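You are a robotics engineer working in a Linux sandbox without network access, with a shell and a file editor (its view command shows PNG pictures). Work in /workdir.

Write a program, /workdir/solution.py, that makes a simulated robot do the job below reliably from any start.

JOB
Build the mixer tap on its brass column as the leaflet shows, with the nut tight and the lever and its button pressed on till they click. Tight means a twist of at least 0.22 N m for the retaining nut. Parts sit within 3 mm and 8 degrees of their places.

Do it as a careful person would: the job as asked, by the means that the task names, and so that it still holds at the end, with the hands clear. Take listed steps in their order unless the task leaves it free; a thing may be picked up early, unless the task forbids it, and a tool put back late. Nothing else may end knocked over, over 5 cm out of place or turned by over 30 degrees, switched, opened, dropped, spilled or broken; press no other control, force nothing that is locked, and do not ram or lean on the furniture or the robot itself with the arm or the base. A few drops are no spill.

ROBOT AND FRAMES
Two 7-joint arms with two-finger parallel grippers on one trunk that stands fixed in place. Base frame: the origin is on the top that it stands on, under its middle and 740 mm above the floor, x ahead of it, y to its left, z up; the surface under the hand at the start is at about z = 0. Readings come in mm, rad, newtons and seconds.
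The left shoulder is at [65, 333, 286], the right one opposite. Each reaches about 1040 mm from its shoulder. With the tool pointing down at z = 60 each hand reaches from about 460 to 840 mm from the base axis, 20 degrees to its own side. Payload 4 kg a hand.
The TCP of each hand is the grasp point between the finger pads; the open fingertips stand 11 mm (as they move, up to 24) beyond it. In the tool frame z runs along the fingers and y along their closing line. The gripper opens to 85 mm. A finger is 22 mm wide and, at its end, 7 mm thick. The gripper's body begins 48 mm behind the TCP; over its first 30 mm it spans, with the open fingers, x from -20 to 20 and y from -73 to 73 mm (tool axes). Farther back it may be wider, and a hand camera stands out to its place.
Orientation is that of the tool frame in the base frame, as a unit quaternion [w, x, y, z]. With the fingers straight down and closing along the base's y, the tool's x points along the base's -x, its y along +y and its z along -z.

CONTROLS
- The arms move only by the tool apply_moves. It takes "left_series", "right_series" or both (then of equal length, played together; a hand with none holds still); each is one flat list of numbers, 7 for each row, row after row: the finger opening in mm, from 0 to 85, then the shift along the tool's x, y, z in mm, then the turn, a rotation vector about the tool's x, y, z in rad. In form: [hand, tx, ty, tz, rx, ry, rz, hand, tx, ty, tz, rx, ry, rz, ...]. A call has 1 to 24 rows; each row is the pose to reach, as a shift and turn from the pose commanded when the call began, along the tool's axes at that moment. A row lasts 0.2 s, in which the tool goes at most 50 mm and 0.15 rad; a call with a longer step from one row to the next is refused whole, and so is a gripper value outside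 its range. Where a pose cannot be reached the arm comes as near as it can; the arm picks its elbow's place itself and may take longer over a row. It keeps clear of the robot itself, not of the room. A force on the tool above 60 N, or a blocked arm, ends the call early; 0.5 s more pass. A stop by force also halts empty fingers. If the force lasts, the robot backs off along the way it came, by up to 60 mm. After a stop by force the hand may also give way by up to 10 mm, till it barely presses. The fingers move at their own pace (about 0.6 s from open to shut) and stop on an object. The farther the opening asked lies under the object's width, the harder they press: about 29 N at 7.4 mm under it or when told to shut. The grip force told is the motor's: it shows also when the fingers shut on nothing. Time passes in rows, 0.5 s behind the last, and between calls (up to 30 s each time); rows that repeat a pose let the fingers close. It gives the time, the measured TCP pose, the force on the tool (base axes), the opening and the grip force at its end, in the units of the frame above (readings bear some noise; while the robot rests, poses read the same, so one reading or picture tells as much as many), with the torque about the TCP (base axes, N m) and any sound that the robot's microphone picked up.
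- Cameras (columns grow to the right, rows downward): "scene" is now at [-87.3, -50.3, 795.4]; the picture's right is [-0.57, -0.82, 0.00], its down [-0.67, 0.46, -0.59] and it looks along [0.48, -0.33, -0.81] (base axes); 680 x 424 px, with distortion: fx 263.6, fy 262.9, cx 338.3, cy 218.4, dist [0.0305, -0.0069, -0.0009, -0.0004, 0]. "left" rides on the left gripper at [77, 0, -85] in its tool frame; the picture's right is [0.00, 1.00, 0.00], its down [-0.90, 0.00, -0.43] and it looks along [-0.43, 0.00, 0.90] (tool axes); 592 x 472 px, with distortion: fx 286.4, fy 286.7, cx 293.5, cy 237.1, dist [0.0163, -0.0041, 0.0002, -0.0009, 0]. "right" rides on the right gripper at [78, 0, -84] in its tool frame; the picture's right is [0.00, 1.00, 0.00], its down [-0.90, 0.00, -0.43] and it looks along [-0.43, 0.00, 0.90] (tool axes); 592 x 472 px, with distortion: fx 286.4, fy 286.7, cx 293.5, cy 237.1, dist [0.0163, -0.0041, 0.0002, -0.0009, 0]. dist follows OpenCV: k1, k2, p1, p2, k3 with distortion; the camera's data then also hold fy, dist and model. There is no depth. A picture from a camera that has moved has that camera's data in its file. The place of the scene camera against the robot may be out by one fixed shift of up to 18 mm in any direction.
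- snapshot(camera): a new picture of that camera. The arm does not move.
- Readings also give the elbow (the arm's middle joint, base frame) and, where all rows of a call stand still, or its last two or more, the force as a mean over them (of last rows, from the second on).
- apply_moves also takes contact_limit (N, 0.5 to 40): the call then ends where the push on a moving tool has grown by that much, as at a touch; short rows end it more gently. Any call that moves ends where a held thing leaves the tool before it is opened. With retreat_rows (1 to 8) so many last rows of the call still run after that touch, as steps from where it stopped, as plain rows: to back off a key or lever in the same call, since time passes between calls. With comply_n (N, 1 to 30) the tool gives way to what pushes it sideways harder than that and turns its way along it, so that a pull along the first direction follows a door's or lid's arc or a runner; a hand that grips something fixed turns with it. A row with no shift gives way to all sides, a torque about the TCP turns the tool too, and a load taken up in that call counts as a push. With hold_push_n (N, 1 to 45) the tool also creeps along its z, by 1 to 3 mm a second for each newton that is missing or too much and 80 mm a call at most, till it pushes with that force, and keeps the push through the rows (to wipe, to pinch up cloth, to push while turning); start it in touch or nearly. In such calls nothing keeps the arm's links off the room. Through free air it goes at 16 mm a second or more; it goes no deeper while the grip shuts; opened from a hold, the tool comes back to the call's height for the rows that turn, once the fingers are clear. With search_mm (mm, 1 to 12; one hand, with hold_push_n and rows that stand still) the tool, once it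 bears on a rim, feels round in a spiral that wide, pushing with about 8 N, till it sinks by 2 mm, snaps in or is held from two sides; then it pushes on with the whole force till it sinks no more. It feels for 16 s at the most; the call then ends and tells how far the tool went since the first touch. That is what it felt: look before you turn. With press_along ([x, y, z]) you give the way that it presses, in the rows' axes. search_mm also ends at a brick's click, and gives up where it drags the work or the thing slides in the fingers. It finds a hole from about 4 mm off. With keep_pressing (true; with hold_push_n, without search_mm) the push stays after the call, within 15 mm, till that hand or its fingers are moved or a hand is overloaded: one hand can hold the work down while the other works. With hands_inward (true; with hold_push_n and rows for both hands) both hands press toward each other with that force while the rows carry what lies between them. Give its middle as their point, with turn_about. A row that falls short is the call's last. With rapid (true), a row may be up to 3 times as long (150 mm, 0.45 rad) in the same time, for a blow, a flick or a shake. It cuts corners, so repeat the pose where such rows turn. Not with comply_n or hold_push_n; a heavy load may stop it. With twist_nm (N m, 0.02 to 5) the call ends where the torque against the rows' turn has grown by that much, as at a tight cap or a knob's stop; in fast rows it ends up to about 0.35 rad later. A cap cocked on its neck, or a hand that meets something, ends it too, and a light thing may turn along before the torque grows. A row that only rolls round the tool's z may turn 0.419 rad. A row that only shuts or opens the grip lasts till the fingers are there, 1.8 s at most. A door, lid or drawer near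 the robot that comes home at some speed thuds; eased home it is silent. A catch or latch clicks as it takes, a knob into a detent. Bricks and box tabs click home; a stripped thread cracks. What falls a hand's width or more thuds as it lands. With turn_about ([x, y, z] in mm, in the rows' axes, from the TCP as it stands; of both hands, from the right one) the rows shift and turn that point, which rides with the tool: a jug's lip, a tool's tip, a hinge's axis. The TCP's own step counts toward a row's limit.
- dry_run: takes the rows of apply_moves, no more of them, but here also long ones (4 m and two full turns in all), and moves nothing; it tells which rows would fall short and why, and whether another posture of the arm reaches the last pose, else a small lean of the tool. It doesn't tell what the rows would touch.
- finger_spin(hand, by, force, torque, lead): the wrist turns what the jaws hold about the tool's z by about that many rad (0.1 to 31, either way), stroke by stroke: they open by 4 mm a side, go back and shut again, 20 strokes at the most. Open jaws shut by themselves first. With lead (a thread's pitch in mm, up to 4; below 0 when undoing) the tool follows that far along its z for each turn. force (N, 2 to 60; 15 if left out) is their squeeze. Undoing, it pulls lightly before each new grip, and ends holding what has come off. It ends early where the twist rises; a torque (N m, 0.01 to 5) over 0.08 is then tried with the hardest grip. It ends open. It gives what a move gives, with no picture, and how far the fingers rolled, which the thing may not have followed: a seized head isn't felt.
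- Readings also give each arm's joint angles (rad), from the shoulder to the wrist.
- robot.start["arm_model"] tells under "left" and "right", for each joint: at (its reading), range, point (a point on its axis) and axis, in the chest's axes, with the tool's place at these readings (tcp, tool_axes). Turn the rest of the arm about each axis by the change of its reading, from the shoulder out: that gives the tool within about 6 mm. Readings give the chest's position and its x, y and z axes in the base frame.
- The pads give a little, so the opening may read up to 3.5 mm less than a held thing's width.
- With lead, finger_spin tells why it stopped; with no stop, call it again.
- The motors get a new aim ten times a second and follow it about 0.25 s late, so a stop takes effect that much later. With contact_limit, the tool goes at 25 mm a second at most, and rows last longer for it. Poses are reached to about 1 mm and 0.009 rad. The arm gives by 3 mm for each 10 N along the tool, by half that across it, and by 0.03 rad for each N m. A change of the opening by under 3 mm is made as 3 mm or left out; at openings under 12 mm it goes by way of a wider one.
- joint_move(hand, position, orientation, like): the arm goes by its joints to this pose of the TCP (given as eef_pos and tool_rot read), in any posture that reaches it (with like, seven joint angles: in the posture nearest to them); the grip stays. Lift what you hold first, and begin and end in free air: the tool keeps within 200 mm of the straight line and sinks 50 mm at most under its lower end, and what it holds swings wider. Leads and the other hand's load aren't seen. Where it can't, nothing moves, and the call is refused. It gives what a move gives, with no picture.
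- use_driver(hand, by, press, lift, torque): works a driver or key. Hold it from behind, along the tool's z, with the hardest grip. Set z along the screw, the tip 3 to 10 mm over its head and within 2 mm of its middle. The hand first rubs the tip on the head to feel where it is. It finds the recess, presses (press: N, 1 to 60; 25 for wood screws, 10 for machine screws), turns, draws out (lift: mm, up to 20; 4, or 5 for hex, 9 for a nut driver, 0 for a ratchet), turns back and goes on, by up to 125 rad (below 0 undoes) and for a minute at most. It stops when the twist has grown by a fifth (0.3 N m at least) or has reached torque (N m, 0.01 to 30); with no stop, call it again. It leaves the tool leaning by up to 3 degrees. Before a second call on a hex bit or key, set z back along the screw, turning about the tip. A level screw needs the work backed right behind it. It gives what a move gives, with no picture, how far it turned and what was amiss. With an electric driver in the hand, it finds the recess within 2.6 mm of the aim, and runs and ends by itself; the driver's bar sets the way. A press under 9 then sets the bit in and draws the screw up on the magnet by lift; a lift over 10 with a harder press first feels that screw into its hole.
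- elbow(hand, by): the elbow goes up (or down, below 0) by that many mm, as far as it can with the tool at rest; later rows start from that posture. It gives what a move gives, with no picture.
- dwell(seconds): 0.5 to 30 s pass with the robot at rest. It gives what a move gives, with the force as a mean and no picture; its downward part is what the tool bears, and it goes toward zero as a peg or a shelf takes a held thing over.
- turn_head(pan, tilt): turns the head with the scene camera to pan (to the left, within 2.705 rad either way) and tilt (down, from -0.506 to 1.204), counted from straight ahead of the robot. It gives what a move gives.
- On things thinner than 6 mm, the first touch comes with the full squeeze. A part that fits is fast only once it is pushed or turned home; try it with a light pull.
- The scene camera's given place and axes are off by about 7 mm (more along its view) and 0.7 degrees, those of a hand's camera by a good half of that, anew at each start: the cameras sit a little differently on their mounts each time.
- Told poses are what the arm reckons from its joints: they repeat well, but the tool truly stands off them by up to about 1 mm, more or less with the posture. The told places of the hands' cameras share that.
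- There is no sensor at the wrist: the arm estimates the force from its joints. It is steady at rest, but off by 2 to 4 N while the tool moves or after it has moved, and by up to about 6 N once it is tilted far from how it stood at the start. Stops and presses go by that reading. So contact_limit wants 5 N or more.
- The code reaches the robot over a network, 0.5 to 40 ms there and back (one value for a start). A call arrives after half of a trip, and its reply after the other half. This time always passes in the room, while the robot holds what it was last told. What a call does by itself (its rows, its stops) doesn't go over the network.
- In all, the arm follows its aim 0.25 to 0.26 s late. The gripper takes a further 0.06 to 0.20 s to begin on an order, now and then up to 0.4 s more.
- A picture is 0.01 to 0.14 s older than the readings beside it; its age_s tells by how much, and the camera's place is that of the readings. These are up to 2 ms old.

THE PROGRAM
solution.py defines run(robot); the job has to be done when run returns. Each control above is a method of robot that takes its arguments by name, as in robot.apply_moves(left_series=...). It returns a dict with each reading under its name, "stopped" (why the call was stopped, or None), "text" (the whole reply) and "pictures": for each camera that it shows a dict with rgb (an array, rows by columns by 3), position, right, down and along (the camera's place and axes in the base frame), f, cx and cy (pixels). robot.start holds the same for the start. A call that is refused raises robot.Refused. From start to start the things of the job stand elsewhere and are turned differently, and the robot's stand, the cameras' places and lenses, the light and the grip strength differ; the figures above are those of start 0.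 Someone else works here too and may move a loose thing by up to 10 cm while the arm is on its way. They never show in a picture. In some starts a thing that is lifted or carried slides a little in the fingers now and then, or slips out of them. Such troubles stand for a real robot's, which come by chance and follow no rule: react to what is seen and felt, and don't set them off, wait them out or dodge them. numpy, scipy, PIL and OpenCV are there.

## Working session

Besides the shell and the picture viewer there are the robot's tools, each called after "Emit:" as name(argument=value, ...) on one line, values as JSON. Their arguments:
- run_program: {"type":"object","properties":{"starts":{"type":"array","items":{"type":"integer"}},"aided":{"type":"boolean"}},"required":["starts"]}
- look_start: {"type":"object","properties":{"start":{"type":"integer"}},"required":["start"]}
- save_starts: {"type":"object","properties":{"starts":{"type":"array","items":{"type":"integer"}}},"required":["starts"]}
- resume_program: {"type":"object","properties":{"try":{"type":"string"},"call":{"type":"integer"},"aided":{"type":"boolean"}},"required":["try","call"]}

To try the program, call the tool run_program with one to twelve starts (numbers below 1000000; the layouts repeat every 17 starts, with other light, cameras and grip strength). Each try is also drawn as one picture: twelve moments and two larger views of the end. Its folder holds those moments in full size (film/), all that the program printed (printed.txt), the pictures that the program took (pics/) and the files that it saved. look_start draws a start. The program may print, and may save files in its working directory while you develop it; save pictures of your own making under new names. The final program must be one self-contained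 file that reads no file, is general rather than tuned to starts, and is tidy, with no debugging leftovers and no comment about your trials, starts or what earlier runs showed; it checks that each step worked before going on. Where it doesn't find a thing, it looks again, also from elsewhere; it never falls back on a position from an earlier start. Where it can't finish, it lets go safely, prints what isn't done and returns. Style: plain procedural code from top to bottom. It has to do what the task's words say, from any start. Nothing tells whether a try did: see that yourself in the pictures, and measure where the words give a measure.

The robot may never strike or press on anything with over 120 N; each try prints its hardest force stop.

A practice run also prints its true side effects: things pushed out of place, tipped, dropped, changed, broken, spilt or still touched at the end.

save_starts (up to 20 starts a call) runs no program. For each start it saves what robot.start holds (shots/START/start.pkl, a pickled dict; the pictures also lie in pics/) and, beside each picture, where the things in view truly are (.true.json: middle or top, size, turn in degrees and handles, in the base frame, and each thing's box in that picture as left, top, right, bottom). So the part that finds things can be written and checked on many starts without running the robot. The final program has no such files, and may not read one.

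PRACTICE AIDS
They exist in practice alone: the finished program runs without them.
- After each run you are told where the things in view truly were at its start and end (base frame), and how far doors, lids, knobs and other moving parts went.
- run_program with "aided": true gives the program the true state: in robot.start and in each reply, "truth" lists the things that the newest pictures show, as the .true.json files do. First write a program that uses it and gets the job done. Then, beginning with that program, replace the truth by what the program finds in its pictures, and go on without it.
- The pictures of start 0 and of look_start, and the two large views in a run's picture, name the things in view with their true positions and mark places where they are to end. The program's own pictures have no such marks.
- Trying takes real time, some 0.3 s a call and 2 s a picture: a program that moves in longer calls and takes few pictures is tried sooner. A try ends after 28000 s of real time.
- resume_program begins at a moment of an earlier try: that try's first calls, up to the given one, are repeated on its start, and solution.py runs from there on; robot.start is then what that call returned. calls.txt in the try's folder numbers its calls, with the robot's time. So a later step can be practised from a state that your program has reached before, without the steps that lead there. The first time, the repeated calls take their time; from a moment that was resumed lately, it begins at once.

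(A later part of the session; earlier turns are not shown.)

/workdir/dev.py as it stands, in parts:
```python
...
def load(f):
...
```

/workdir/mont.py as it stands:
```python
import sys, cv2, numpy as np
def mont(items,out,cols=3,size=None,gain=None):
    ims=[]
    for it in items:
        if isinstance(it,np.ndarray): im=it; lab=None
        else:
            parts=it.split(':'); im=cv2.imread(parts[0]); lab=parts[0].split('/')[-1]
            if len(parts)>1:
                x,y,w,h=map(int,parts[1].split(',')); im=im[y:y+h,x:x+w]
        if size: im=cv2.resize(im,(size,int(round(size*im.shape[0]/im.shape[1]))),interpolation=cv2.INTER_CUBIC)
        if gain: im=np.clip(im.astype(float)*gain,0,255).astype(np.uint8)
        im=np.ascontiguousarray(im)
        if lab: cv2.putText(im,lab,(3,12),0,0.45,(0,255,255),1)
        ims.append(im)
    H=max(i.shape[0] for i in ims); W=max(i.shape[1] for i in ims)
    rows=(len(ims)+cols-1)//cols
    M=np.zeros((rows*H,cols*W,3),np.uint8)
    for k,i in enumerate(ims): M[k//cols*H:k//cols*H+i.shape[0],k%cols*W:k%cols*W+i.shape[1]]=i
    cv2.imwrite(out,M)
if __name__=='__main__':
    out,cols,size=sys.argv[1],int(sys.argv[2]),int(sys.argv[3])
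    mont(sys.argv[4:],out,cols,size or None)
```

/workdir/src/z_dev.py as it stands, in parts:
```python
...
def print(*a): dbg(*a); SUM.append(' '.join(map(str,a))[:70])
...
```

Emit:
run_program(starts=[3418,3421,3423,3424,3428,3429,3433,3405,3408,3410,3413,3415], aided=true)

```text
start 3418: the program ran to its end; ended at 1331 s after 716 calls; force stops 0; side effects: none; picture: runs/049_start3418/film.png
truly, at the start (base frame, mm): foot ring middle [173.0, 206.0, 6.0], turned -77.0 degrees; glide ring middle [183.0, 355.0, 4.0], turned 84.0 degrees; swivel spout middle [163.0, 144.0, 28.0], turned 63.0 degrees; glide ring middle [373.0, -121.0, 4.0], turned -27.0 degrees; mixer cartridge middle [255.0, -192.0, 35.0], turned 142.0 degrees; limiter ring middle [-25.0, 363.0, 5.0], turned -24.0 degrees; cover dome middle [137.0, 20.0, 22.0], turned -13.0 degrees; retaining nut middle [258.0, 2.0, 15.0], turned 153.0 degrees; tap lever middle [215.0, -97.0, 17.0], turned -110.0 degrees; cover button middle [393.0, 4.0, 8.0], turned 38.0 degrees; leaflet middle [562.0, 103.0, 133.0], turned -92.0 degrees; spout rest middle [345.0, 387.0, 23.0], turned 0.0 degrees
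truly, at the end (base frame, mm): foot ring middle [335.0, 115.0, 26.0], turned -103.0 degrees; glide ring middle [335.0, 115.0, 87.0], turned 40.0 degrees; swivel spout middle [261.0, 114.0, 78.0], turned -89.0 degrees; glide ring middle [335.0, 115.0, 36.0], turned 43.0 degrees; cover dome middle [334.0, 115.0, 112.0], turned -13.0 degrees; tap lever middle [299.0, 115.0, 153.0], turned -90.0 degrees; cover button middle [336.0, 115.0, 166.0], turned -78.0 degrees; spout rest middle [345.0, 387.0, 23.0], turned 0.0 degrees; leaflet middle [562.0, 103.0, 133.0], turned -92.0 degrees
Trying again, since the fingers did not close on the limiter ring as t | Trying again, since it was dropped on purpose. | Trying again, since it was dropped on purpose. | The tap is built.

start 3421: the program ran to its end; ended at 1684 s after 860 calls; force stops 0; side effects: mixer button on the floor; picture: runs/049_start3421/film.png
truly, at the start (base frame, mm): foot ring middle [224.0, -218.0, 6.0], turned 0.0 degrees; glide ring middle [203.0, 57.0, 4.0], turned 95.0 degrees; swivel spout middle [331.0, 266.0, 36.0], turned -109.0 degrees; glide ring middle [506.0, -309.0, 4.0], turned -163.0 degrees; mixer cartridge middle [205.0, -80.0, 35.0], turned 62.0 degrees; limiter ring middle [163.0, 129.0, 5.0], turned -20.0 degrees; cover dome middle [311.0, -169.0, 22.0], turned 91.0 degrees; retaining nut middle [269.0, -332.0, 15.0], turned 142.0 degrees; tap lever middle [447.0, -195.0, 17.0], turned 2.0 degrees; cover button middle [373.0, -264.0, 8.0], turned -27.0 degrees; leaflet middle [611.0, -11.0, 133.0], turned -87.0 degrees; spout rest middle [400.0, 224.0, 23.0], turned -4.0 degrees
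truly, at the end (base frame, mm): foot ring middle [385.0, -35.0, 26.0], turned -45.0 degrees; glide ring middle [385.0, -35.0, 87.0], turned 51.0 degrees; swivel spout middle [311.0, -35.0, 78.0], turned -90.0 degrees; glide ring middle [386.0, -35.0, 36.0], turned 153.0 degrees; cover dome middle [385.0, -34.0, 112.0], turned 114.0 degrees; tap lever middle [348.0, -35.0, 153.0], turned -90.0 degrees; cover button middle [-178.0, -586.0, -731.0], turned -164.0 degrees; spout rest middle [400.0, 228.0, 23.0], turned -4.0 degrees; filter cartridge middle [285.0, 535.0, 48.0], turned 25.0 degrees; filter cartridge middle [355.0, 605.0, 48.0], turned 50.0 degrees; filter cartridge middle [255.0, 625.0, 48.0], turned 0.0 degrees
Trying again, since joint_move was refused: it found no way there; not | Trying again, since the right arm cannot reach [ 427. -328.  250.]. | Giving up, since the button was not found. | Not done: button.

start 3423: the program ran to its end; ended at 1632 s after 871 calls; force stops 0; side effects: none; picture: runs/049_start3423/film.png
truly, at the start (base frame, mm): foot ring middle [298.0, 232.0, 6.0], turned -6.0 degrees; glide ring middle [23.0, 167.0, 4.0], turned 68.0 degrees; swivel spout middle [218.0, 446.0, 29.0], turned 125.0 degrees; glide ring middle [439.0, -122.0, 4.0], turned 8.0 degrees; mixer cartridge middle [261.0, 150.0, 35.0], turned 81.0 degrees; cover dome middle [108.0, -34.0, 22.0], turned -107.0 degrees; retaining nut middle [341.0, -205.0, 15.0], turned 106.0 degrees; tap lever middle [168.0, -236.0, 17.0], turned -100.0 degrees; cover button middle [313.0, -60.0, 8.0], turned -159.0 degrees; leaflet middle [578.0, 173.0, 133.0], turned -87.0 degrees; spout rest middle [395.0, 338.0, 23.0], turned 0.0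 degrees; filter cartridge middle [285.0, 635.0, 48.0], turned 25.0 degrees; filter cartridge middle [355.0, 705.0, 48.0], turned 50.0 degrees; filter cartridge middle [255.0, 725.0, 48.0], turned 0.0 degrees
truly, at the end (base frame, mm): foot ring middle [385.0, 65.0, 26.0], turned -7.0 degrees; glide ring middle [385.0, 66.0, 87.0], turned 114.0 degrees; swivel spout middle [311.0, 66.0, 78.0], turned -90.0 degrees; glide ring middle [385.0, 65.0, 36.0], turned 49.0 degrees; cover dome middle [385.0, 66.0, 112.0], turned 29.0 degrees; tap lever middle [348.0, 66.0, 153.0], turned -90.0 degrees; cover button middle [385.0, 66.0, 166.0], turned -158.0 degrees; spout rest middle [395.0, 338.0, 23.0], turned 0.0 degrees; leaflet middle [578.0, 173.0, 133.0], turned -87.0 degrees; filter cartridge middle [285.0, 635.0, 48.0], turned 25.0 degrees
Trying again, since it was dropped on purpose. | Trying again, since it was dropped on purpose. | Trying again, since it was dropped on purpose. | The tap is built.

start 3424: the program ran to its end; ended at 1086 s after 586 calls; force stops 0; side effects: none; picture: runs/049_start3424/film.png
truly, at the start (base frame, mm): foot ring middle [228.0, 183.0, 6.0], turned -109.0 degrees; glide ring middle [206.0, 65.0, 4.0], turned 84.0 degrees; swivel spout middle [240.0, 280.0, 28.0], turned 86.0 degrees; glide ring middle [229.0, -123.0, 4.0], turned -126.0 degrees; mixer cartridge middle [129.0, 56.0, 35.0], turned -99.0 degrees; limiter ring middle [237.0, 404.0, 5.0], turned -110.0 degrees; cover dome middle [355.0, -82.0, 22.0], turned -103.0 degrees; retaining nut middle [301.0, -366.0, 15.0], turned 119.0 degrees; tap lever middle [437.0, -124.0, 17.0], turned -171.0 degrees; cover button middle [60.0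, -176.0, 8.0], turned -66.0 degrees; leaflet middle [558.0, 177.0, 133.0], turned -86.0 degrees; spout rest middle [395.0, 338.0, 23.0], turned 0.0 degrees
truly, at the end (base frame, mm): foot ring middle [384.0, 65.0, 26.0], turned -113.0 degrees; glide ring middle [385.0, 65.0, 87.0], turned 24.0 degrees; swivel spout middle [311.0, 65.0, 78.0], turned -90.0 degrees; glide ring middle [386.0, 65.0, 36.0], turned -128.0 degrees; mixer cartridge middle [383.0, 65.0, 117.0], turned -91.0 degrees; cover dome middle [384.0, 66.0, 112.0], turned -102.0 degrees; tap lever middle [348.0, 65.0, 153.0], turned -90.0 degrees; cover button middle [385.0, 65.0, 166.0], turned -159.0 degrees; spout rest middle [395.0, 338.0, 23.0], turned 0.0 degrees; leaflet middle [558.0, 177.0, 133.0], turned -86.0 degrees; filter cartridge middle [285.0, 635.0, 48.0], turned 25.0 degrees
Trying again, since that ring is not the foot ring. | Trying again, since it was dropped on purpose. | Looking from elsewhere, since joint_move was refused: it found no way  | The tap is built.

start 3428: the program ran to its end; ended at 1135 s after 660 calls; force stops 0; side effects: none; picture: runs/049_start3428/film.png
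truly, at the start (base frame, mm): foot ring middle [40.0, 201.0, 6.0], turned 50.0 degrees; glide ring middle [223.0, 342.0, 4.0], turned -113.0 degrees; swivel spout middle [256.0, 472.0, 28.0], turned 119.0 degrees; glide ring middle [106.0, 5.0, 4.0], turned 67.0 degrees; mixer cartridge middle [283.0, 222.0, 35.0], turned 72.0 degrees; limiter ring middle [167.0, 424.0, 5.0], turned 58.0 degrees; cover dome middle [298.0, -397.0, 22.0], turned -87.0 degrees; retaining nut middle [275.0, 13.0, 15.0], turned 58.0 degrees; tap lever middle [401.0, -131.0, 17.0], turned 151.0 degrees; cover button middle [309.0, -195.0, 8.0], turned 25.0 degrees; spout rest middle [395.0, 338.0, 23.0], turned 0.0 degrees; leaflet middle [599.0, 145.0, 133.0], turned -86.0 degrees
truly, at the end (base frame, mm): foot ring middle [385.0, 65.0, 26.0], turned 61.0 degrees; glide ring middle [223.0, 342.0, 4.0], turned -113.0 degrees; swivel spout middle [256.0, 472.0, 28.0], turned 119.0 degrees; glide ring middle [106.0, 5.0, 4.0], turned 67.0 degrees; mixer cartridge middle [283.0, 222.0, 35.0], turned 72.0 degrees; limiter ring middle [167.0, 424.0, 5.0], turned 58.0 degrees; cover dome middle [298.0, -397.0, 22.0], turned -87.0 degrees; retaining nut middle [275.0, 13.0, 15.0], turned 58.0 degrees; tap lever middle [401.0, -131.0, 17.0], turned 151.0 degrees; cover button middle [309.0, -195.0, 8.0], turned 25.0 degrees; spout rest middle [395.0, 338.0, 23.0], turned 0.0 degrees; leaflet middle [599.0, 145.0, 133.0], turned -86.0 degrees; filter cartridge middle [285.0, 635.0, 48.0], turned 25.0 degrees
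Looking from elsewhere, since joint_move was refused: it found no way  | Trying again, since it was dropped on purpose. | Giving up, since the foot ring was not found. | Not done: foot ring, glide ring, spout, glide ring, cartridge, nut, li

start 3429: the program ran to its end; ended at 1768 s after 958 calls; force stops 0; side effects: none; picture: runs/049_start3429/film.png
truly, at the start (base frame, mm): foot ring middle [256.0, 257.0, 6.0], turned -140.0 degrees; glide ring middle [215.0, 409.0, 4.0], turned 38.0 degrees; swivel spout middle [237.0, 33.0, 28.0], turned -51.0 degrees; glide ring middle [176.0, -172.0, 4.0], turned 1.0 degrees; mixer cartridge middle [423.0, -273.0, 35.0], turned -109.0 degrees; limiter ring middle [145.0, 199.0, 5.0], turned 63.0 degrees; cover dome middle [378.0, -183.0, 22.0], turned 155.0 degrees; retaining nut middle [309.0, -475.0, 15.0], turned -6.0 degrees; tap lever middle [315.0, -301.0, 17.0], turned 29.0 degrees; cover button middle [142.0, -256.0, 8.0], turned -163.0 degrees; leaflet middle [608.0, -64.0, 133.0], turned -88.0 degrees; spout rest middle [395.0, 238.0, 23.0], turned 0.0 degrees
truly, at the end (base frame, mm): foot ring middle [384.0, -35.0, 26.0], turned -164.0 degrees; glide ring middle [386.0, -34.0, 36.0], turned -2.0 degrees; swivel spout middle [311.0, -35.0, 78.0], turned -90.0 degrees; glide ring middle [385.0, -34.0, 87.0], turned 0.0 degrees; cover dome middle [385.0, -34.0, 112.0], turned 178.0 degrees; tap lever middle [348.0, -36.0, 153.0], turned -89.0 degrees; cover button middle [384.0, -35.0, 166.0], turned 42.0 degrees; spout rest middle [395.0, 238.0, 23.0], turned 0.0 degrees; filter cartridge middle [285.0, 535.0, 47.0], turned 25.0 degrees; filter cartridge middle [355.0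, 605.0, 48.0], turned 50.0 degrees; leaflet middle [608.0, -64.0, 133.0], turned -88.0 degrees; filter cartridge middle [255.0, 625.0, 48.0], turned 0.0 degrees
Trying again, since the right arm was stopped on its way: stopped in r | Trying again, since the fingers did not close on the limiter ring as t | Trying again, since it was dropped on purpose. | The tap is built.

start 3433: the program ran to its end; ended at 1943 s after 1020 calls; force stops 0; side effects: none; picture: runs/049_start3433/film.png
truly, at the start (base frame, mm): foot ring middle [192.0, 22.0, 6.0], turned -68.0 degrees; glide ring middle [283.0, 143.0, 4.0], turned 138.0 degrees; swivel spout middle [271.0, 356.0, 28.0], turned 36.0 degrees; glide ring middle [209.0, -134.0, 4.0], turned -163.0 degrees; mixer cartridge middle [184.0, -416.0, 35.0], turned -22.0 degrees; limiter ring middle [108.0, 224.0, 5.0], turned 101.0 degrees; cover dome middle [181.0, -254.0, 22.0], turned 172.0 degrees; retaining nut middle [359.0, -276.0, 15.0], turned 85.0 degrees; tap lever middle [409.0, -388.0, 17.0], turned -128.0 degrees; cover button middle [291.0, -171.0, 8.0], turned -61.0 degrees; leaflet middle [623.0, -39.0, 133.0], turned -90.0 degrees; spout rest middle [395.0, 238.0, 23.0], turned 0.0 degrees
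truly, at the end (base frame, mm): foot ring middle [385.0, -35.0, 26.0], turned -88.0 degrees; glide ring middle [386.0, -35.0, 87.0], turned 137.0 degrees; swivel spout middle [311.0, -34.0, 78.0], turned -91.0 degrees; glide ring middle [386.0, -35.0, 36.0], turned -161.0 degrees; cover dome middle [385.0, -34.0, 112.0], turned -121.0 degrees; tap lever middle [349.0, -34.0, 153.0], turned -91.0 degrees; cover button middle [386.0, -35.0, 166.0], turned 14.0 degrees; spout rest middle [395.0, 238.0, 23.0], turned 0.0 degrees; filter cartridge middle [285.0, 535.0, 48.0], turned 25.0 degrees; filter cartridge middle [355.0, 605.0, 48.0], turned 50.0 degrees; filter cartridge middle [255.0, 625.0, 48.0], turned 0.0 degrees; leaflet middle [623.0, -39.0, 133.0], turned -90.0 degrees
Trying again, since the fingers did not close on the lever as they sho | Trying again, since it was dropped on purpose. | Trying again, since it was dropped on purpose. | The tap is built.

start 3405: the program ran to its end; ended at 1617 s after 904 calls; force stops 0; side effects: none; picture: runs/049_start3405/film.png
truly, at the start (base frame, mm): foot ring middle [218.0, -336.0, 6.0], turned 83.0 degrees; glide ring middle [371.0, -286.0, 4.0], turned -101.0 degrees; swivel spout middle [410.0, 0.0, 28.0], turned 65.0 degrees; glide ring middle [278.0, -631.0, 4.0], turned -133.0 degrees; mixer cartridge middle [371.0, -653.0, 35.0], turned 37.0 degrees; limiter ring middle [142.0, -203.0, 5.0], turned -24.0 degrees; cover dome middle [268.0, -444.0, 22.0], turned -18.0 degrees; retaining nut middle [327.0, -795.0, 15.0], turned -130.0 degrees; tap lever middle [262.0, -543.0, 17.0], turned -100.0 degrees; spout rest middle [425.0, -119.0, 23.0], turned -6.0 degrees;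 filter cartridge middle [355.0, 205.0, 48.0], turned 50.0 degrees; filter cartridge middle [285.0, 135.0, 48.0], turned 25.0 degrees; leaflet middle [604.0, -389.0, 133.0], turned -92.0 degrees
truly, at the end (base frame, mm): foot ring middle [385.0, -435.0, 26.0], turned 13.0 degrees; glide ring middle [385.0, -435.0, 87.0], turned 147.0 degrees; swivel spout middle [311.0, -435.0, 78.0], turned -90.0 degrees; glide ring middle [385.0, -434.0, 36.0], turned -113.0 degrees; cover dome middle [384.0, -435.0, 112.0], turned 10.0 degrees; tap lever middle [348.0, -435.0, 153.0], turned -90.0 degrees; cover button middle [385.0, -435.0, 166.0], turned -96.0 degrees; filter housing middle [395.0, 397.0, 93.0], turned -90.0 degrees; stained cartridge middle [395.0, 397.0, 82.0], turned -10.0 degrees; filter housing middle [395.0, 492.0, 93.0], turned -90.0 degrees; stained cartridge middle [395.0, 492.0, 82.0], turned -10.0 degrees; filter cartridge middle [355.0, 205.0, 48.0], turned 50.0 degrees; leaflet middle [604.0, -389.0, 133.0], turned -92.0 degrees; filter cartridge middle [255.0, 225.0, 48.0], turned 0.0 degrees; filter base middle [395.0, 465.0, 85.0], turned -90.0 degrees; filter cartridge middle [270.0, 139.0, 48.0], turned 16.0 degrees
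Trying again, since it was dropped on purpose. | Trying again, since it was dropped on purpose. | Trying again, since it was dropped on purpose. | The tap is built.

start 3408: the program ran to its end; ended at 1270 s after 709 calls; force stops 0; side effects: none; picture: runs/049_start3408/film.png
truly, at the start (base frame, mm): foot ring middle [233.0, -24.0, 6.0], turned 83.0 degrees; glide ring middle [222.0, -267.0, 4.0], turned 75.0 degrees; swivel spout middle [471.0, -147.0, 36.0], turned 104.0 degrees; glide ring middle [277.0, -747.0, 4.0], turned -131.0 degrees; mixer cartridge middle [406.0, -698.0, 35.0], turned 65.0 degrees; limiter ring middle [226.0, -105.0, 5.0], turned 65.0 degrees; cover dome middle [379.0, -618.0, 22.0], turned -73.0 degrees; retaining nut middle [261.0, -591.0, 15.0], turned -61.0 degrees; tap lever middle [223.0, -428.0, 17.0], turned -2.0 degrees; cover button middle [161.0, -711.0, 8.0], turned 74.0 degrees; spout rest middle [421.0, -139.0, 23.0], turned 14.0 degrees; filter cartridge middle [355.0, 205.0, 48.0], turned 50.0 degrees; filter cartridge middle [285.0, 135.0, 48.0], turned 25.0 degrees
truly, at the end (base frame, mm): foot ring middle [385.0, -435.0, 26.0], turned 21.0 degrees; glide ring middle [385.0, -435.0, 87.0], turned 5.0 degrees; swivel spout middle [311.0, -436.0, 78.0], turned -89.0 degrees; glide ring middle [385.0, -435.0, 36.0], turned -110.0 degrees; cover dome middle [384.0, -435.0, 112.0], turned -49.0 degrees; tap lever middle [348.0, -435.0, 153.0], turned -90.0 degrees; cover button middle [385.0, -435.0, 166.0], turned 141.0 degrees; filter housing middle [395.0, 397.0, 93.0], turned -90.0 degrees; stained cartridge middle [395.0, 397.0, 82.0], turned -10.0 degrees; filter housing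 middle [395.0, 492.0, 93.0], turned -90.0 degrees; stained cartridge middle [395.0, 492.0, 82.0], turned -10.0 degrees; filter cartridge middle [355.0, 205.0, 48.0], turned 50.0 degrees; filter cartridge middle [255.0, 225.0, 48.0], turned 0.0 degrees; filter housing middle [395.0, 587.0, 93.0], turned -90.0 degrees; filter base middle [395.0, 465.0, 85.0], turned -90.0 degrees; leaflet middle [626.0, -433.0, 133.0], turned -92.0 degrees
Trying again, since it was dropped on purpose. | Trying again, since it was dropped on purpose. | Trying again, since it was dropped on purpose. | The tap is built.

start 3410: the program ran to its end; ended at 1302 s after 722 calls; force stops 0; side effects: none; picture: runs/049_start3410/film.png
truly, at the start (base frame, mm): foot ring middle [210.0, -388.0, 6.0], turned -130.0 degrees; glide ring middle [157.0, -184.0, 4.0], turned -52.0 degrees; swivel spout middle [400.0, -157.0, 28.0], turned 88.0 degrees; glide ring middle [159.0, -485.0, 4.0], turned 27.0 degrees; mixer cartridge middle [472.0, -503.0, 35.0], turned 106.0 degrees; limiter ring middle [196.0, -100.0, 5.0], turned 160.0 degrees; cover dome middle [336.0, -617.0, 22.0], turned 172.0 degrees; retaining nut middle [194.0, -729.0, 15.0], turned 97.0 degrees; tap lever middle [162.0, -565.0, 17.0], turned -88.0 degrees; cover button middle [346.0, -548.0, 8.0], turned 175.0 degrees; spout rest middle [411.0, -152.0, 23.0], turned -8.0 degrees
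truly, at the end (base frame, mm): foot ring middle [385.0, -385.0, 26.0], turned -91.0 degrees; glide ring middle [385.0, -385.0, 87.0], turned -96.0 degrees; swivel spout middle [311.0, -386.0, 78.0], turned -89.0 degrees; glide ring middle [386.0, -384.0, 36.0], turned 67.0 degrees; mixer cartridge middle [384.0, -385.0, 117.0], turned -90.0 degrees; cover dome middle [385.0, -385.0, 112.0], turned -141.0 degrees; tap lever middle [349.0, -385.0, 153.0], turned -90.0 degrees; cover button middle [386.0, -385.0, 166.0], turned -161.0 degrees; filter cartridge middle [355.0, 255.0, 48.0], turned 50.0 degrees; filter cartridge middle [255.0, 275.0, 48.0], turned 0.0 degrees; filter cartridge middle [285.0, 185.0, 48.0], turned 25.0 degrees; leaflet middle [627.0, -368.0, 133.0], turned -88.0 degrees; filter base middle [395.0, 515.0, 85.0], turned -90.0 degrees; spout rest middle [411.0, -152.0, 23.0], turned -8.0 degrees
Trying again, since it was dropped on purpose. | Trying again, since it was dropped on purpose. | Trying again, since it was dropped on purpose. | The tap is built.

start 3413: the program ran to its end; ended at 1030 s after 542 calls; force stops 0; side effects: none; picture: runs/049_start3413/film.png
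truly, at the start (base frame, mm): foot ring middle [239.0, -397.0, 6.0], turned -170.0 degrees; glide ring middle [280.0, 29.0, 4.0], turned 129.0 degrees; swivel spout middle [235.0, -156.0, 28.0], turned -87.0 degrees; glide ring middle [265.0, -487.0, 4.0], turned -180.0 degrees; mixer cartridge middle [309.0, -303.0, 35.0], turned -43.0 degrees; limiter ring middle [240.0, -269.0, 5.0], turned 11.0 degrees; cover dome middle [449.0, -644.0, 22.0], turned 122.0 degrees; tap lever middle [481.0, -417.0, 17.0], turned -3.0 degrees; cover button middle [275.0, -584.0, 8.0], turned 53.0 degrees; leaflet middle [628.0, -430.0, 133.0], turned -89.0 degrees; spout rest middle [395.0, -162.0, 23.0], turned 0.0 degrees; filter cartridge middle [285.0, 135.0, 48.0], turned 25.0 degrees
truly, at the end (base frame, mm): foot ring middle [385.0, -435.0, 26.0], turned -101.0 degrees; glide ring middle [386.0, -435.0, 87.0], turned 17.0 degrees; swivel spout middle [311.0, -435.0, 78.0], turned -90.0 degrees; glide ring middle [386.0, -435.0, 36.0], turned -179.0 degrees; mixer cartridge middle [384.0, -435.0, 117.0], turned -91.0 degrees; limiter ring middle [240.0, -269.0, 5.0], turned 11.0 degrees; cover dome middle [449.0, -644.0, 22.0], turned 122.0 degrees; retaining nut middle [515.0, -575.0, 26.0], turned -177.0 degrees; tap lever middle [481.0, -417.0, 17.0], turned -3.0 degrees; cover button middle [275.0, -584.0, 8.0], turned 53.0 degrees; filter housing middle [395.0, 397.0, 93.0], turned -90.0 degrees; stained cartridge middle [395.0, 397.0, 82.0], turned -10.0 degrees; filter cartridge middle [355.0, 205.0, 48.0], turned 50.0 degrees; filter cartridge middle [255.0, 225.0, 48.0], turned 0.0 degrees; filter base middle [395.0, 465.0, 85.0], turned -90.0 degrees;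 leaflet middle [628.0, -430.0, 133.0], turned -89.0 degrees
Trying again, since no hand can take the nut where it has fallen. | Trying again, since no hand can take the nut where it has fallen. | Giving up, since no hand can take the nut where it has fallen. | Not done: nut, limiter ring, dome, lever, button.

start 3415: the program ran to its end; ended at 1242 s after 650 calls; force stops 0; side effects: none; picture: runs/049_start3415/film.png
truly, at the start (base frame, mm): foot ring middle [214.0, -435.0, 6.0], turned -168.0 degrees; glide ring middle [140.0, -175.0, 4.0], turned -19.0 degrees; swivel spout middle [358.0, 13.0, 28.0], turned -1.0 degrees; glide ring middle [222.0, -593.0, 4.0], turned 35.0 degrees; mixer cartridge middle [221.0, -704.0, 35.0], turned 121.0 degrees; limiter ring middle [263.0, -221.0, 5.0], turned -86.0 degrees; cover dome middle [419.0, -604.0, 22.0], turned 12.0 degrees; retaining nut middle [336.0, -548.0, 15.0], turned 160.0 degrees; tap lever middle [287.0, -334.0, 17.0], turned 106.0 degrees; cover button middle [319.0, -801.0, 8.0], turned 44.0 degrees; spout rest middle [417.0, -100.0, 23.0], turned 10.0 degrees; filter cartridge middle [285.0, 185.0, 48.0], turned 25.0 degrees
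truly, at the end (base frame, mm): foot ring middle [385.0, -385.0, 26.0], turned -125.0 degrees; glide ring middle [386.0, -385.0, 87.0], turned -64.0 degrees; swivel spout middle [311.0, -385.0, 78.0], turned -90.0 degrees; glide ring middle [385.0, -385.0, 36.0], turned 80.0 degrees; limiter ring middle [386.0, -385.0, 126.0], turned -131.0 degrees; cover dome middle [385.0, -385.0, 112.0], turned 35.0 degrees; tap lever middle [348.0, -385.0, 153.0], turned -90.0 degrees; cover button middle [385.0, -385.0, 166.0], turned 90.0 degrees; filter housing middle [395.0, 447.0, 93.0], turned -90.0 degrees; stained cartridge middle [395.0, 447.0, 82.0], turned -10.0 degrees; filter cartridge middle [355.0, 255.0, 48.0], turned 50.0 degrees; filter housing middle [395.0, 542.0, 93.0], turned -90.0 degrees; filter cartridge middle [255.0, 275.0, 48.0], turned 0.0 degrees; stained cartridge middle [395.0, 542.0, 82.0], turned -10.0 degrees; filter cartridge middle [285.0, 185.0, 48.0], turned 25.0 degrees; leaflet middle [615.0, -430.0, 133.0], turned -91.0 degrees
Trying again, since the right arm was stopped on its way: stopped in r | Trying again, since it was dropped on purpose. | Trying again, since the fingers did not close on the button as they sh | The tap is built.
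```

```bash
cd /workdir; for s in 3421 3428 3413; do echo "=========== $s"; awk '/DROP/{f=1} f' runs/049_start$s/log.txt | cut -c1-210 | tail -n 70; done
```

```text
=========== 3421
 turn cost 28.6 782 5
 turn right from 3.07 to 0.92 leans 1.18 0.98 [ 292. -426.   17.]
  elbow right [ 0.   0.2  0.6  2.3 -0.8  0.9 -0.9] [ 122. -594.  350.]
joint move right [ 430. -332.   53.]
Trying again, since the right arm cannot reach [ 430. -332.  250.].
 study lever [ 383. -306.   19.] 118
  T near [386.0, -304.0, 14.0] 177 -152.0
 standing lever [ 368. -271.   -0.] 0.44
 standing lever [ 402. -332.   -0.] 0.11
 standing spout [ 385. -268.   25.] 0.05
 standing spout [ 416. -320.   25.] 0.04
 poses [(0.69, 0.4), (0.61, 1.6), (0.73, 3.0)]
 turn cost 33.3 802 4
 turn right from 3.05 to 0.99 leans 0.88 1.18 [ 397. -210.   18.]
 turn hover 0.46 [-0.1 -0.2  0.1]
 shut 42.0
  T hold [-35.8  65.5  35.9] tilt 175 177 yaw 180
  elbow right [-0.4  0.9  0.1  1.7 -0.5  1.4 -0.2] [ 263. -628.  389.]
joint move right [ 398. -211.  100.]
Trying again, since joint_move was refused: it found no way there; nothing moved.
 study lever [ 387. -307.   15.] 123
  T near [386.0, -304.0, 14.0] 177 -152.0
 standing lever [ 368. -271.   -0.] 0.43
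 standing lever [ 402. -332.    0.] 0.1
 standing spout [ 385. -269.   26.] 0.07
 standing spout [ 370. -337.   29.] 0.03
 poses [(0.7, 0.4), (0.62, 1.8), (0.73, 3.1)]
 turn cost 33.7 930 6
 turn right from 3.06 to 0.9 leans 1.18 0.98 [ 292. -426.   16.]
  elbow right [-0.   0.2  0.5  2.3 -0.7  0.9 -0.9] [ 123. -599.  340.]
joint move right [ 427. -328.   49.]
Trying again, since the right arm cannot reach [ 427. -328.  250.].
 study lever [ 383. -306.   19.] 127
  T near [386.0, -304.0, 14.0] 177 -152.0
 standing lever [ 368. -271.   -0.] 0.42
 standing lever [ 406. -326.   -0.] 0.08
 standing spout [ 383. -267.   22.] 0.06
 standing spout [ 424. -320.   27.] 0.04
 poses [(0.67, 0.4), (0.59, 1.8), (0.73, 3.0)]
 turn cost 35.0 804 4
 turn right from 3.04 to 0.99 leans 0.69 1.37 [ 245. -212.   61.]
  elbow right [-0.4  0.3  0.2  2.3 -0.7  0.8 -0.7] [ 150. -620.  519.]
joint move right [ 394. -326.   88.]
 turn hover 0.85 [ 0.  -0.1 -0.3]
 shut 42.0
  T hold [-35.8  65.3  35.9] tilt 174 177 yaw 179
 study lever [ 250. -215.  104.] 132
  T near [294.0, -245.0, 17.0] 0 59.0
 standing lever [ 263. -226.   -0.] 0.72
 plan right True 2.8 tilt 0.2 [ 1.  0. 30.]
 hover [ 0.1 -0.5  0. ] 0.77
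  T lying [ 0.6  0.1 -0.1] tilt 0 0 yaw -1
 shut 42.0
  T hold [ 0.6  0.  -0.1] tilt 0 0 yaw -1
  T hold [-0.1 -0.4  0.9] tilt 0 0 yaw -1
 lowered True -0.2
 touch -0.5 0
  HEARD 718 snap
 pressed -1.7 1
 T built [('tap lever', [348.0, -35.0, 154.0], 0)]
== button call 719 t 1417.0 q3 1.616
 known []
joint move right [ 228. -472.  320.]
 known []
untwist left [ 1.8 -0.2  1.6  1.8  0.2  1.4 -0.2]
 known []
 known []
Giving up, since the button was not found.
Not done: button.
calls 859 pics 172 q3 1.726 t 1683.6 real 2079 cpu 243 MB 474
=========== 3428
 standing spout [ 312. -384.   25.] 0.07
 standing dome [ 298. -397.   -0.] 0.92
untwist left [ 1.2  0.1  1.3  1.8 -0.1  1.4  0.1]
untwist right [-1.   0.2 -1.2  1.7  0.2  1.4 -0.2]
 study foot ring [105.   5.   6.] 99
  T near [385.0, 65.0, 26.0] 0 61.0
 standing foot ring [106.   5.  -0.] 0.36
 standing glide ring [106.   5.  -0.] 1.0
 study foot ring [225. 345.   6.] 103
  T near [385.0, 65.0, 26.0] 0 61.0
 standing foot ring [224. 342.  -0.] 0.23
 standing glide ring [224. 342.  -0.] 0.73
 known [(0.33, array([ 290., -399.])), (0.32, array([ 312., -407.])), (0.25, array([ 290., -409.])), (0.21, array([186., 435.])), (0.1, array([145., 476.]))]
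 study foot ring [ 290. -399.    6.] 107
  T near [385.0, 65.0, 26.0] 0 61.0
 standing foot ring [ 301. -394.   -0.] 0.15
 standing glide ring [ 300. -395.   -0.] 0.12
 standing spout [ 291. -396.    2.] 0.16
 standing spout [ 296. -376.   24.] 0.07
 standing dome [ 298. -397.   -0.] 0.89
 known [(0.32, array([ 312., -407.])), (0.31, array([ 300., -438.])), (0.22, array([ 310., -387.])), (0.21, array([186., 435.])), (0.1, array([145., 476.]))]
  elbow right [ 0.   0.2 -0.1  2.4  0.3  0.6 -1.9] [ 152. -456.  642.]
joint move right [ 323. -407.  137.]
 study foot ring [ 312. -407.    6.] 111
  T near [385.0, 65.0, 26.0] 0 61.0
 standing foot ring [ 298. -393.    0.] 0.15
 standing glide ring [ 295. -394.   -0.] 0.21
 standing spout [ 291. -395.    1.] 0.2
 standing spout [ 297. -378.   24.] 0.06
 standing dome [ 298. -397.    0.] 0.91
 known [(0.31, array([ 300., -438.])), (0.31, array([ 311., -432.])), (0.26, array([ 267., -394.])), (0.21, array([186., 435.])), (0.1, array([145., 476.]))]
 study foot ring [ 300. -438.    6.] 115
  T near [385.0, 65.0, 26.0] 0 61.0
 standing spout [ 298. -406.    8.] 0.14
 standing spout [ 310. -382.   26.] 0.1
 standing dome [ 298. -397.   -0.] 0.91
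untwist left [-1.   0.2 -1.1  1.7  0.2  1.4 -0.2]
joint move right [ 267. -405.  285.]
 study foot ring [106.   6.   6.] 129
  T near [385.0, 65.0, 26.0] 0 61.0
 standing foot ring [106.   5.  -0.] 0.4
 standing glide ring [106.   5.  -0.] 0.91
 study foot ring [222. 339.   6.] 133
  T near [385.0, 65.0, 26.0] 0 61.0
 standing foot ring [224. 341.  -0.] 0.26
 standing glide ring [224. 341.  -0.] 0.75
 known [(0.39, array([ 290., -396.])), (0.39, array([ 291., -395.])), (0.38, array([ 297., -401.])), (0.33, array([ 312., -395.])), (0.27, array([179., 432.])), (0.27, array([284., 661.]))]
untwist left [-1.1  0.3 -1.5  1.7  0.3  1.4 -0.4]
 study foot ring [ 290. -396.    6.] 137
  T near [385.0, 65.0, 26.0] 0 61.0
 standing foot ring [ 301. -394.   -0.] 0.14
 standing glide ring [ 300. -396.   -0.] 0.16
 standing spout [ 291. -396.    2.] 0.15
 standing spout [ 297. -376.   25.] 0.07
 standing dome [ 298. -397.   -0.] 0.9
 known [(0.28, array([ 300., -438.])), (0.27, array([179., 432.])), (0.27, array([284., 661.])), (0.15, array([185., 434.])), (0.1, array([209., 411.]))]
  elbow right [-0.2  0.3 -0.1  2.3  0.2  0.6 -2.1] [ 169. -479.  639.]
joint move right [ 310. -434.  137.]
 study foot ring [ 300. -438.    6.] 141
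  T near [385.0, 65.0, 26.0] 0 61.0
 standing spout [ 300. -410.    7.] 0.12
 standing spout [ 311. -385.   28.] 0.09
 standing dome [ 298. -397.   -0.] 0.93
 known [(0.27, array([179., 432.])), (0.27, array([284., 661.])), (0.15, array([185., 434.])), (0.1, array([209., 411.]))]
 study foot ring [179. 432.   6.] 145
  T near [385.0, 65.0, 26.0] 0 61.0
 standing spout [188. 434.   3.] 0.51
Giving up, since the foot ring was not found.
Not done: foot ring, glide ring, spout, glide ring, cartridge, nut, limiter ring, dome, lever, button.
calls 659 pics 149 q3 1.6 t 1135.1 real 1228 cpu 93 MB 390
=========== 3413
```

```bash
cd /workdir && grep -H -E "STOP|blocked|refused|cannot|did not close|DROP" runs/049*/log.txt | cut -c10-230 | grep -v start3413
```

```text
start3405/log.txt:  STOP 81 apply_moves stopped in row 6 (right hand): the held thing left the tool; the commanded pose is now the measured one
start3405/log.txt:  STOP 439 apply_moves stopped in row 12 (right hand): the held thing left the tool; the commanded pose is now the measured one
start3405/log.txt:Looking from elsewhere, since the right arm cannot reach [300. 181. 250.].
start3405/log.txt:  STOP 507 apply_moves stopped in row 18 (right hand): the held thing left the tool; the commanded pose is now the measured one
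start3405/log.txt:DROP lever tilt 0.23 [ 263. -527.   88.] call 637
start3405/log.txt:DROP button tilt 0.75 [ 409. -563.  119.] call 738
start3405/log.txt:DROPIN button over top -0.6 call 882
start3408/log.txt:DROP foot ring tilt 0.7 [249. -29. 112.] call 94
start3408/log.txt:DROP glide ring tilt 0.49 [ 214. -235.   88.] call 329
start3408/log.txt:DROP lever tilt 0.12 [198.  -3.  99.] call 556
start3410/log.txt:DROPIN glide ring over top -19.0 call 123
start3410/log.txt:DROPIN spout over top -6.5 call 193
start3410/log.txt:DROPIN nut over top -7.5 call 332
start3410/log.txt:Trying again, since the fingers did not close on the limiter ring as they should.
start3410/log.txt:DROPIN limiter ring over top -3.1 call 466
start3410/log.txt:DROPIN dome over top -0.9 call 535
start3410/log.txt:DROP lever tilt 0.52 [ 206. -564.  116.] call 600
start3410/log.txt:DROPIN button over top 5.8 call 702
start3415/log.txt:  STOP 267 apply_moves stopped in row 5 (right hand): the held thing left the tool; the commanded pose is now the measured one
start3415/log.txt:  STOP 436 apply_moves stopped in row 4 (right hand): it sank and bears again, or is held from two sides; the commanded pose is now the measure
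start3415/log.txt:DROP button tilt 0.62 [ 320. -811.   96.] call 468
start3415/log.txt:Trying again, since the fingers did not close on the button as they should.
start3418/log.txt:DROPIN foot ring over top -17.2 call 125
start3418/log.txt:Looking from elsewhere, since joint_move was refused: it found no way there; nothing moved.
start3418/log.txt:Trying again, since the fingers did not close on the limiter ring as they should.
start3418/log.txt:DROPIN dome over top -21.3 call 480
start3418/log.txt:DROP button tilt 0.54 [388.   5. 108.] call 597
start3421/log.txt:DROP spout tilt 0.23 [398. 239. 112.] call 180
start3421/log.txt:DROPIN nut over top -3.0 call 381
start3421/log.txt:DROP lever tilt 0.43 [ 468. -167.  109.] call 539
start3421/log.txt:Trying again, since the right arm cannot reach [ 430. -332.  250.].
start3421/log.txt:Trying again, since joint_move was refused: it found no way there; nothing moved.
start3421/log.txt:Trying again, since the right arm cannot reach [ 427. -328.  250.].
start3423/log.txt:DROPIN glide ring over top 3.4 call 170
start3423/log.txt:DROP spout tilt 0.12 [208. 381.  67.] call 247
start3423/log.txt:DROP dome tilt 0.43 [107. -27.  98.] call 544
start3423/log.txt:DROP button tilt 0.2 [303. -46.  98.] call 776
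start3424/log.txt:DROP button tilt 0.08 [  75. -157.   90.] call 450
start3424/log.txt:Looking from elsewhere, since joint_move was refused: it found no way there; nothing moved.
start3428/log.txt:DROP foot ring tilt 0.14 [ 62. 181.  98.] call 148
start3428/log.txt:Looking from elsewhere, since joint_move was refused: it found no way there; nothing moved.
start3428/log.txt:DROPIN foot ring over top 8.4 call 266
start3429/log.txt:DROPIN glide ring over top 8.8 call 180
start3429/log.txt:DROP cartridge tilt 0.6 [ 418. -332.  124.] call 346
start3429/log.txt:  STOP 420 apply_moves stopped in row 6 (right hand): the held thing left the tool; the commanded pose is now the measured one
start3429/log.txt:Trying again, since the fingers did not close on the limiter ring as they should.
start3429/log.txt:DROP button tilt 0.34 [ 162. -227.   86.] call 789
start3429/log.txt:  STOP 942 apply_moves stopped in row 4 (left hand): it sank and bears again, or is held from two sides; the commanded pose is now the measured
start3433/log.txt:Trying again, since the fingers did not close on the foot ring as they should.
start3433/log.txt:DROP spout tilt 0.33 [243. 409.  81.] call 266
start3433/log.txt:DROP lever tilt 0.45 [ 467. -421.  118.] call 612
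start3433/log.txt:Trying again, since the fingers did not close on the lever as they should.
start3433/log.txt:DROPIN lever over top -8.7 call 781
start3433/log.txt:DROP button tilt 0.34 [ 294. -185.   89.] call 860
```

```bash
cd /workdir && echo 3421; grep -n "" runs/049_start3421/log.txt | sed -n '/== lever/,/turn cost/p' | cut -c1-200; python - <<'E'
exec(open('dev.py').read())
d=load(glob.glob('runs/049_start3421/data.pkl')[0]); last=None
for i,v in enumerate(d['log']):
    b=[(t['centre'],t['tilt']) for t in v['truth'] or [] if 'button' in t['name']]
    if b and b!=last: print(i,v['call'],v['tag'],b); last=b
E
echo 3428; grep -n "" runs/049_start3428/log.txt | sed -n '/DROPIN/,+14p' | cut -c1-200; echo 3413;  grep -n "" runs/049_start3413/log.txt | sed -n '/== nut/,+50p' | cut -c1-200
```

```text
3421
141:== lever call 516 t 998.2 q3 0.599
142: study lever [ 447. -196.   19.] 98
143:  T near [447.0, -195.0, 17.0] 0 2.0
144: standing lever [ 445. -158.   -0.] 0.7
145: plan right True 2.6 tilt 0.2 [ 1. -1. 30.]
146: hover [0.3 0.3 0. ] 0.87
147:  T lying [-0.5 -0.  -0.1] tilt 0 0 yaw 0
148: shut 41.7
149:  T hold [-0.7 -0.1 -0.1] tilt 0 0 yaw -0
150:DROP lever tilt 0.43 [ 468. -167.  109.] call 539
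151:Trying again, since it was dropped on purpose.
152:  HEARD 541 thud, thud
153:untwist left [ 1.8 -0.2  1.6  1.8  0.2  1.4 -0.3]
154:joint move right [ 228. -472.  320.]
155: study lever [ 383. -306.   19.] 114
156:  T near [386.0, -304.0, 14.0] 177 -152.0
157: standing lever [ 368. -271.   -0.] 0.42
158: standing lever [ 402. -332.   -0.] 0.13
159: standing spout [ 384. -268.   24.] 0.06
160: standing spout [ 372. -347.   26.] 0.03
161: poses [(0.7, 0.4), (0.63, 1.9), (0.74, 3.1)]
162: turn cost 28.6 782 5
0 0  [([373.0, -264.0, 8.0], 0)]
103 548  [([-178.0, -586.0, -731.0], 90)]
3428
49:DROPIN foot ring over top 8.4 call 266
50:Trying again, since it was dropped on purpose.
51: sits foot ring 0.75
52: study foot ring [222. 339.   6.] 67
53:  T near [385.0, 65.0, 26.0] 0 61.0
54: standing foot ring [224. 341.  -0.] 0.25
55: standing glide ring [224. 342.  -0.] 0.74
56:untwist left [-1.1  0.3 -1.5  1.7  0.4  1.4 -0.4]
57: study foot ring [107.   3.   6.] 71
58:  T near [385.0, 65.0, 26.0] 0 61.0
59: standing foot ring [107.   2.  -0.] 0.21
60: standing glide ring [106.   3.  -0.] 0.85
61: known [(0.41, array([ 290., -399.])), (0.39, array([ 295., -396.])), (0.36, array([187., 436.])), (0.32, array([ 312., -395.])), (0.24, array([188., 424.])), (0.14, array([207., 411.]))]
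62: study foot ring [ 290. -399.    6.] 75
63:  T near [385.0, 65.0, 26.0] 0 61.0
3413
80:== nut call 293 t 464.0 q3 0.735
81: study nut [ 180. -615.   15.] 65
82:  T near [180.0, -614.0, 15.0] 0 -126.0
83: standing nut [ 180. -614.   -0.] 0.85
84: plan right True 0.1 tilt 0.0 [ 0.  0. 28.]
85: hover [ 0.7 -0.4  0. ] 0.91
86:  T lying [ 0.4  0.1 -0.1] tilt 0 0 
87: shut 51.5
88:  T hold [ 0.5  0.  -0.1] tilt 0 0 
89:  STOP 316 apply_moves stopped in row 7 (right hand): the held thing left the tool; the commanded pose is now the measured one
90:  HEARD 316 thud
91:  SLID 316 apply_moves [ 110.4 -196.3  152.6] tilt 95 z [3.0, 63.0] w 0.0
92:Trying again, since the right arm was stopped on its way: stopped in row 7 (right hand): the held thing left the tool; the commanded pose is now the measured one.
93: known [(0.43, array([ 516., -575.])), (0.28, array([ 400., -367.])), (0.16, array([ 518., -570.])), (0.13, array([ 388., -229.])), (0.13, array([ 404., -229.])), (0.13, array([ 386., -235.]))]
94: study nut [ 516. -575.   15.] 80
95:  T near [515.0, -575.0, 26.0] 90 -177.0
96: standing nut [ 517. -577.   -0.] 0.15
97: poses [(0.69, 1.5), (0.69, 1.6), (0.55, 2.3)]
98: turn cost inf 0 0
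99:Trying again, since no hand can take the nut where it has fallen.
100: known [(0.42, array([ 516., -575.])), (0.28, array([ 400., -367.])), (0.18, array([ 516., -566.])), (0.16, array([ 518., -570.])), (0.14, array([ 517., -576.])), (0.14, array([ 538., -577.]))]
101: study nut [ 516. -575.   15.] 84
102:  T near [515.0, -575.0, 26.0] 90 -177.0
103: standing nut [ 516. -577.    0.] 0.13
104: poses [(0.57, 0.8), (0.68, 1.6), (0.56, 2.3)]
105: turn cost inf 0 0
106:Trying again, since no hand can take the nut where it has fallen.
107: known [(0.41, array([ 516., -575.])), (0.28, array([ 400., -367.])), (0.18, array([ 516., -566.])), (0.16, array([ 518., -570.])), (0.14, array([ 517., -576.])), (0.14, array([ 537., -577.]))]
108: study nut [ 516. -575.   15.] 88
109:  T near [515.0, -575.0, 26.0] 90 -177.0
110: standing nut [ 517. -577.   -0.] 0.16
111: poses [(0.57, 0.8), (0.68, 1.6), (0.64, 1.7)]
112: turn cost inf 0 0
113:Trying again, since no hand can take the nut where it has fallen.
114: known [(0.41, array([ 516., -575.])), (0.28, array([ 400., -371.])), (0.18, array([ 516., -566.])), (0.17, array([ 536., -576.])), (0.16, array([ 518., -570.])), (0.14, array([ 517., -576.]))]
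115: study nut [ 516. -575.   15.] 92
116:  T near [515.0, -575.0, 26.0] 90 -177.0
117: standing nut [ 517. -577.    0.] 0.16
118: poses [(0.56, 0.8), (0.68, 1.6), (0.53, 2.9)]
119: turn cost inf 0 0
120:Trying again, since no hand can take the nut where it has fallen.
121: known [(0.41, array([ 516., -575.])), (0.28, array([ 400., -371.])), (0.18, array([ 516., -566.])), (0.17, array([ 536., -576.])), (0.16, array([ 518., -570.])), (0.14, array([ 516., -577.]))]
122: study nut [ 516. -575.   15.] 96
123:  T near [515.0, -575.0, 26.0] 90 -177.0
124: standing nut [ 517. -577.    0.] 0.14
125: poses [(0.6, 1.3), (0.68, 1.6), (0.64, 1.7)]
126: turn cost inf 0 0
127:Trying again, since no hand can take the nut where it has fallen.
128: known [(0.41, array([ 516., -575.])), (0.28, array([ 400., -371.])), (0.18, array([ 516., -566.])), (0.17, array([ 536., -576.])), (0.16, array([ 518., -570.])), (0.15, array([ 538., -576.]))]
129: study nut [ 516. -575.   15.] 100
130:  T near [515.0, -575.0, 26.0] 90 -177.0
```

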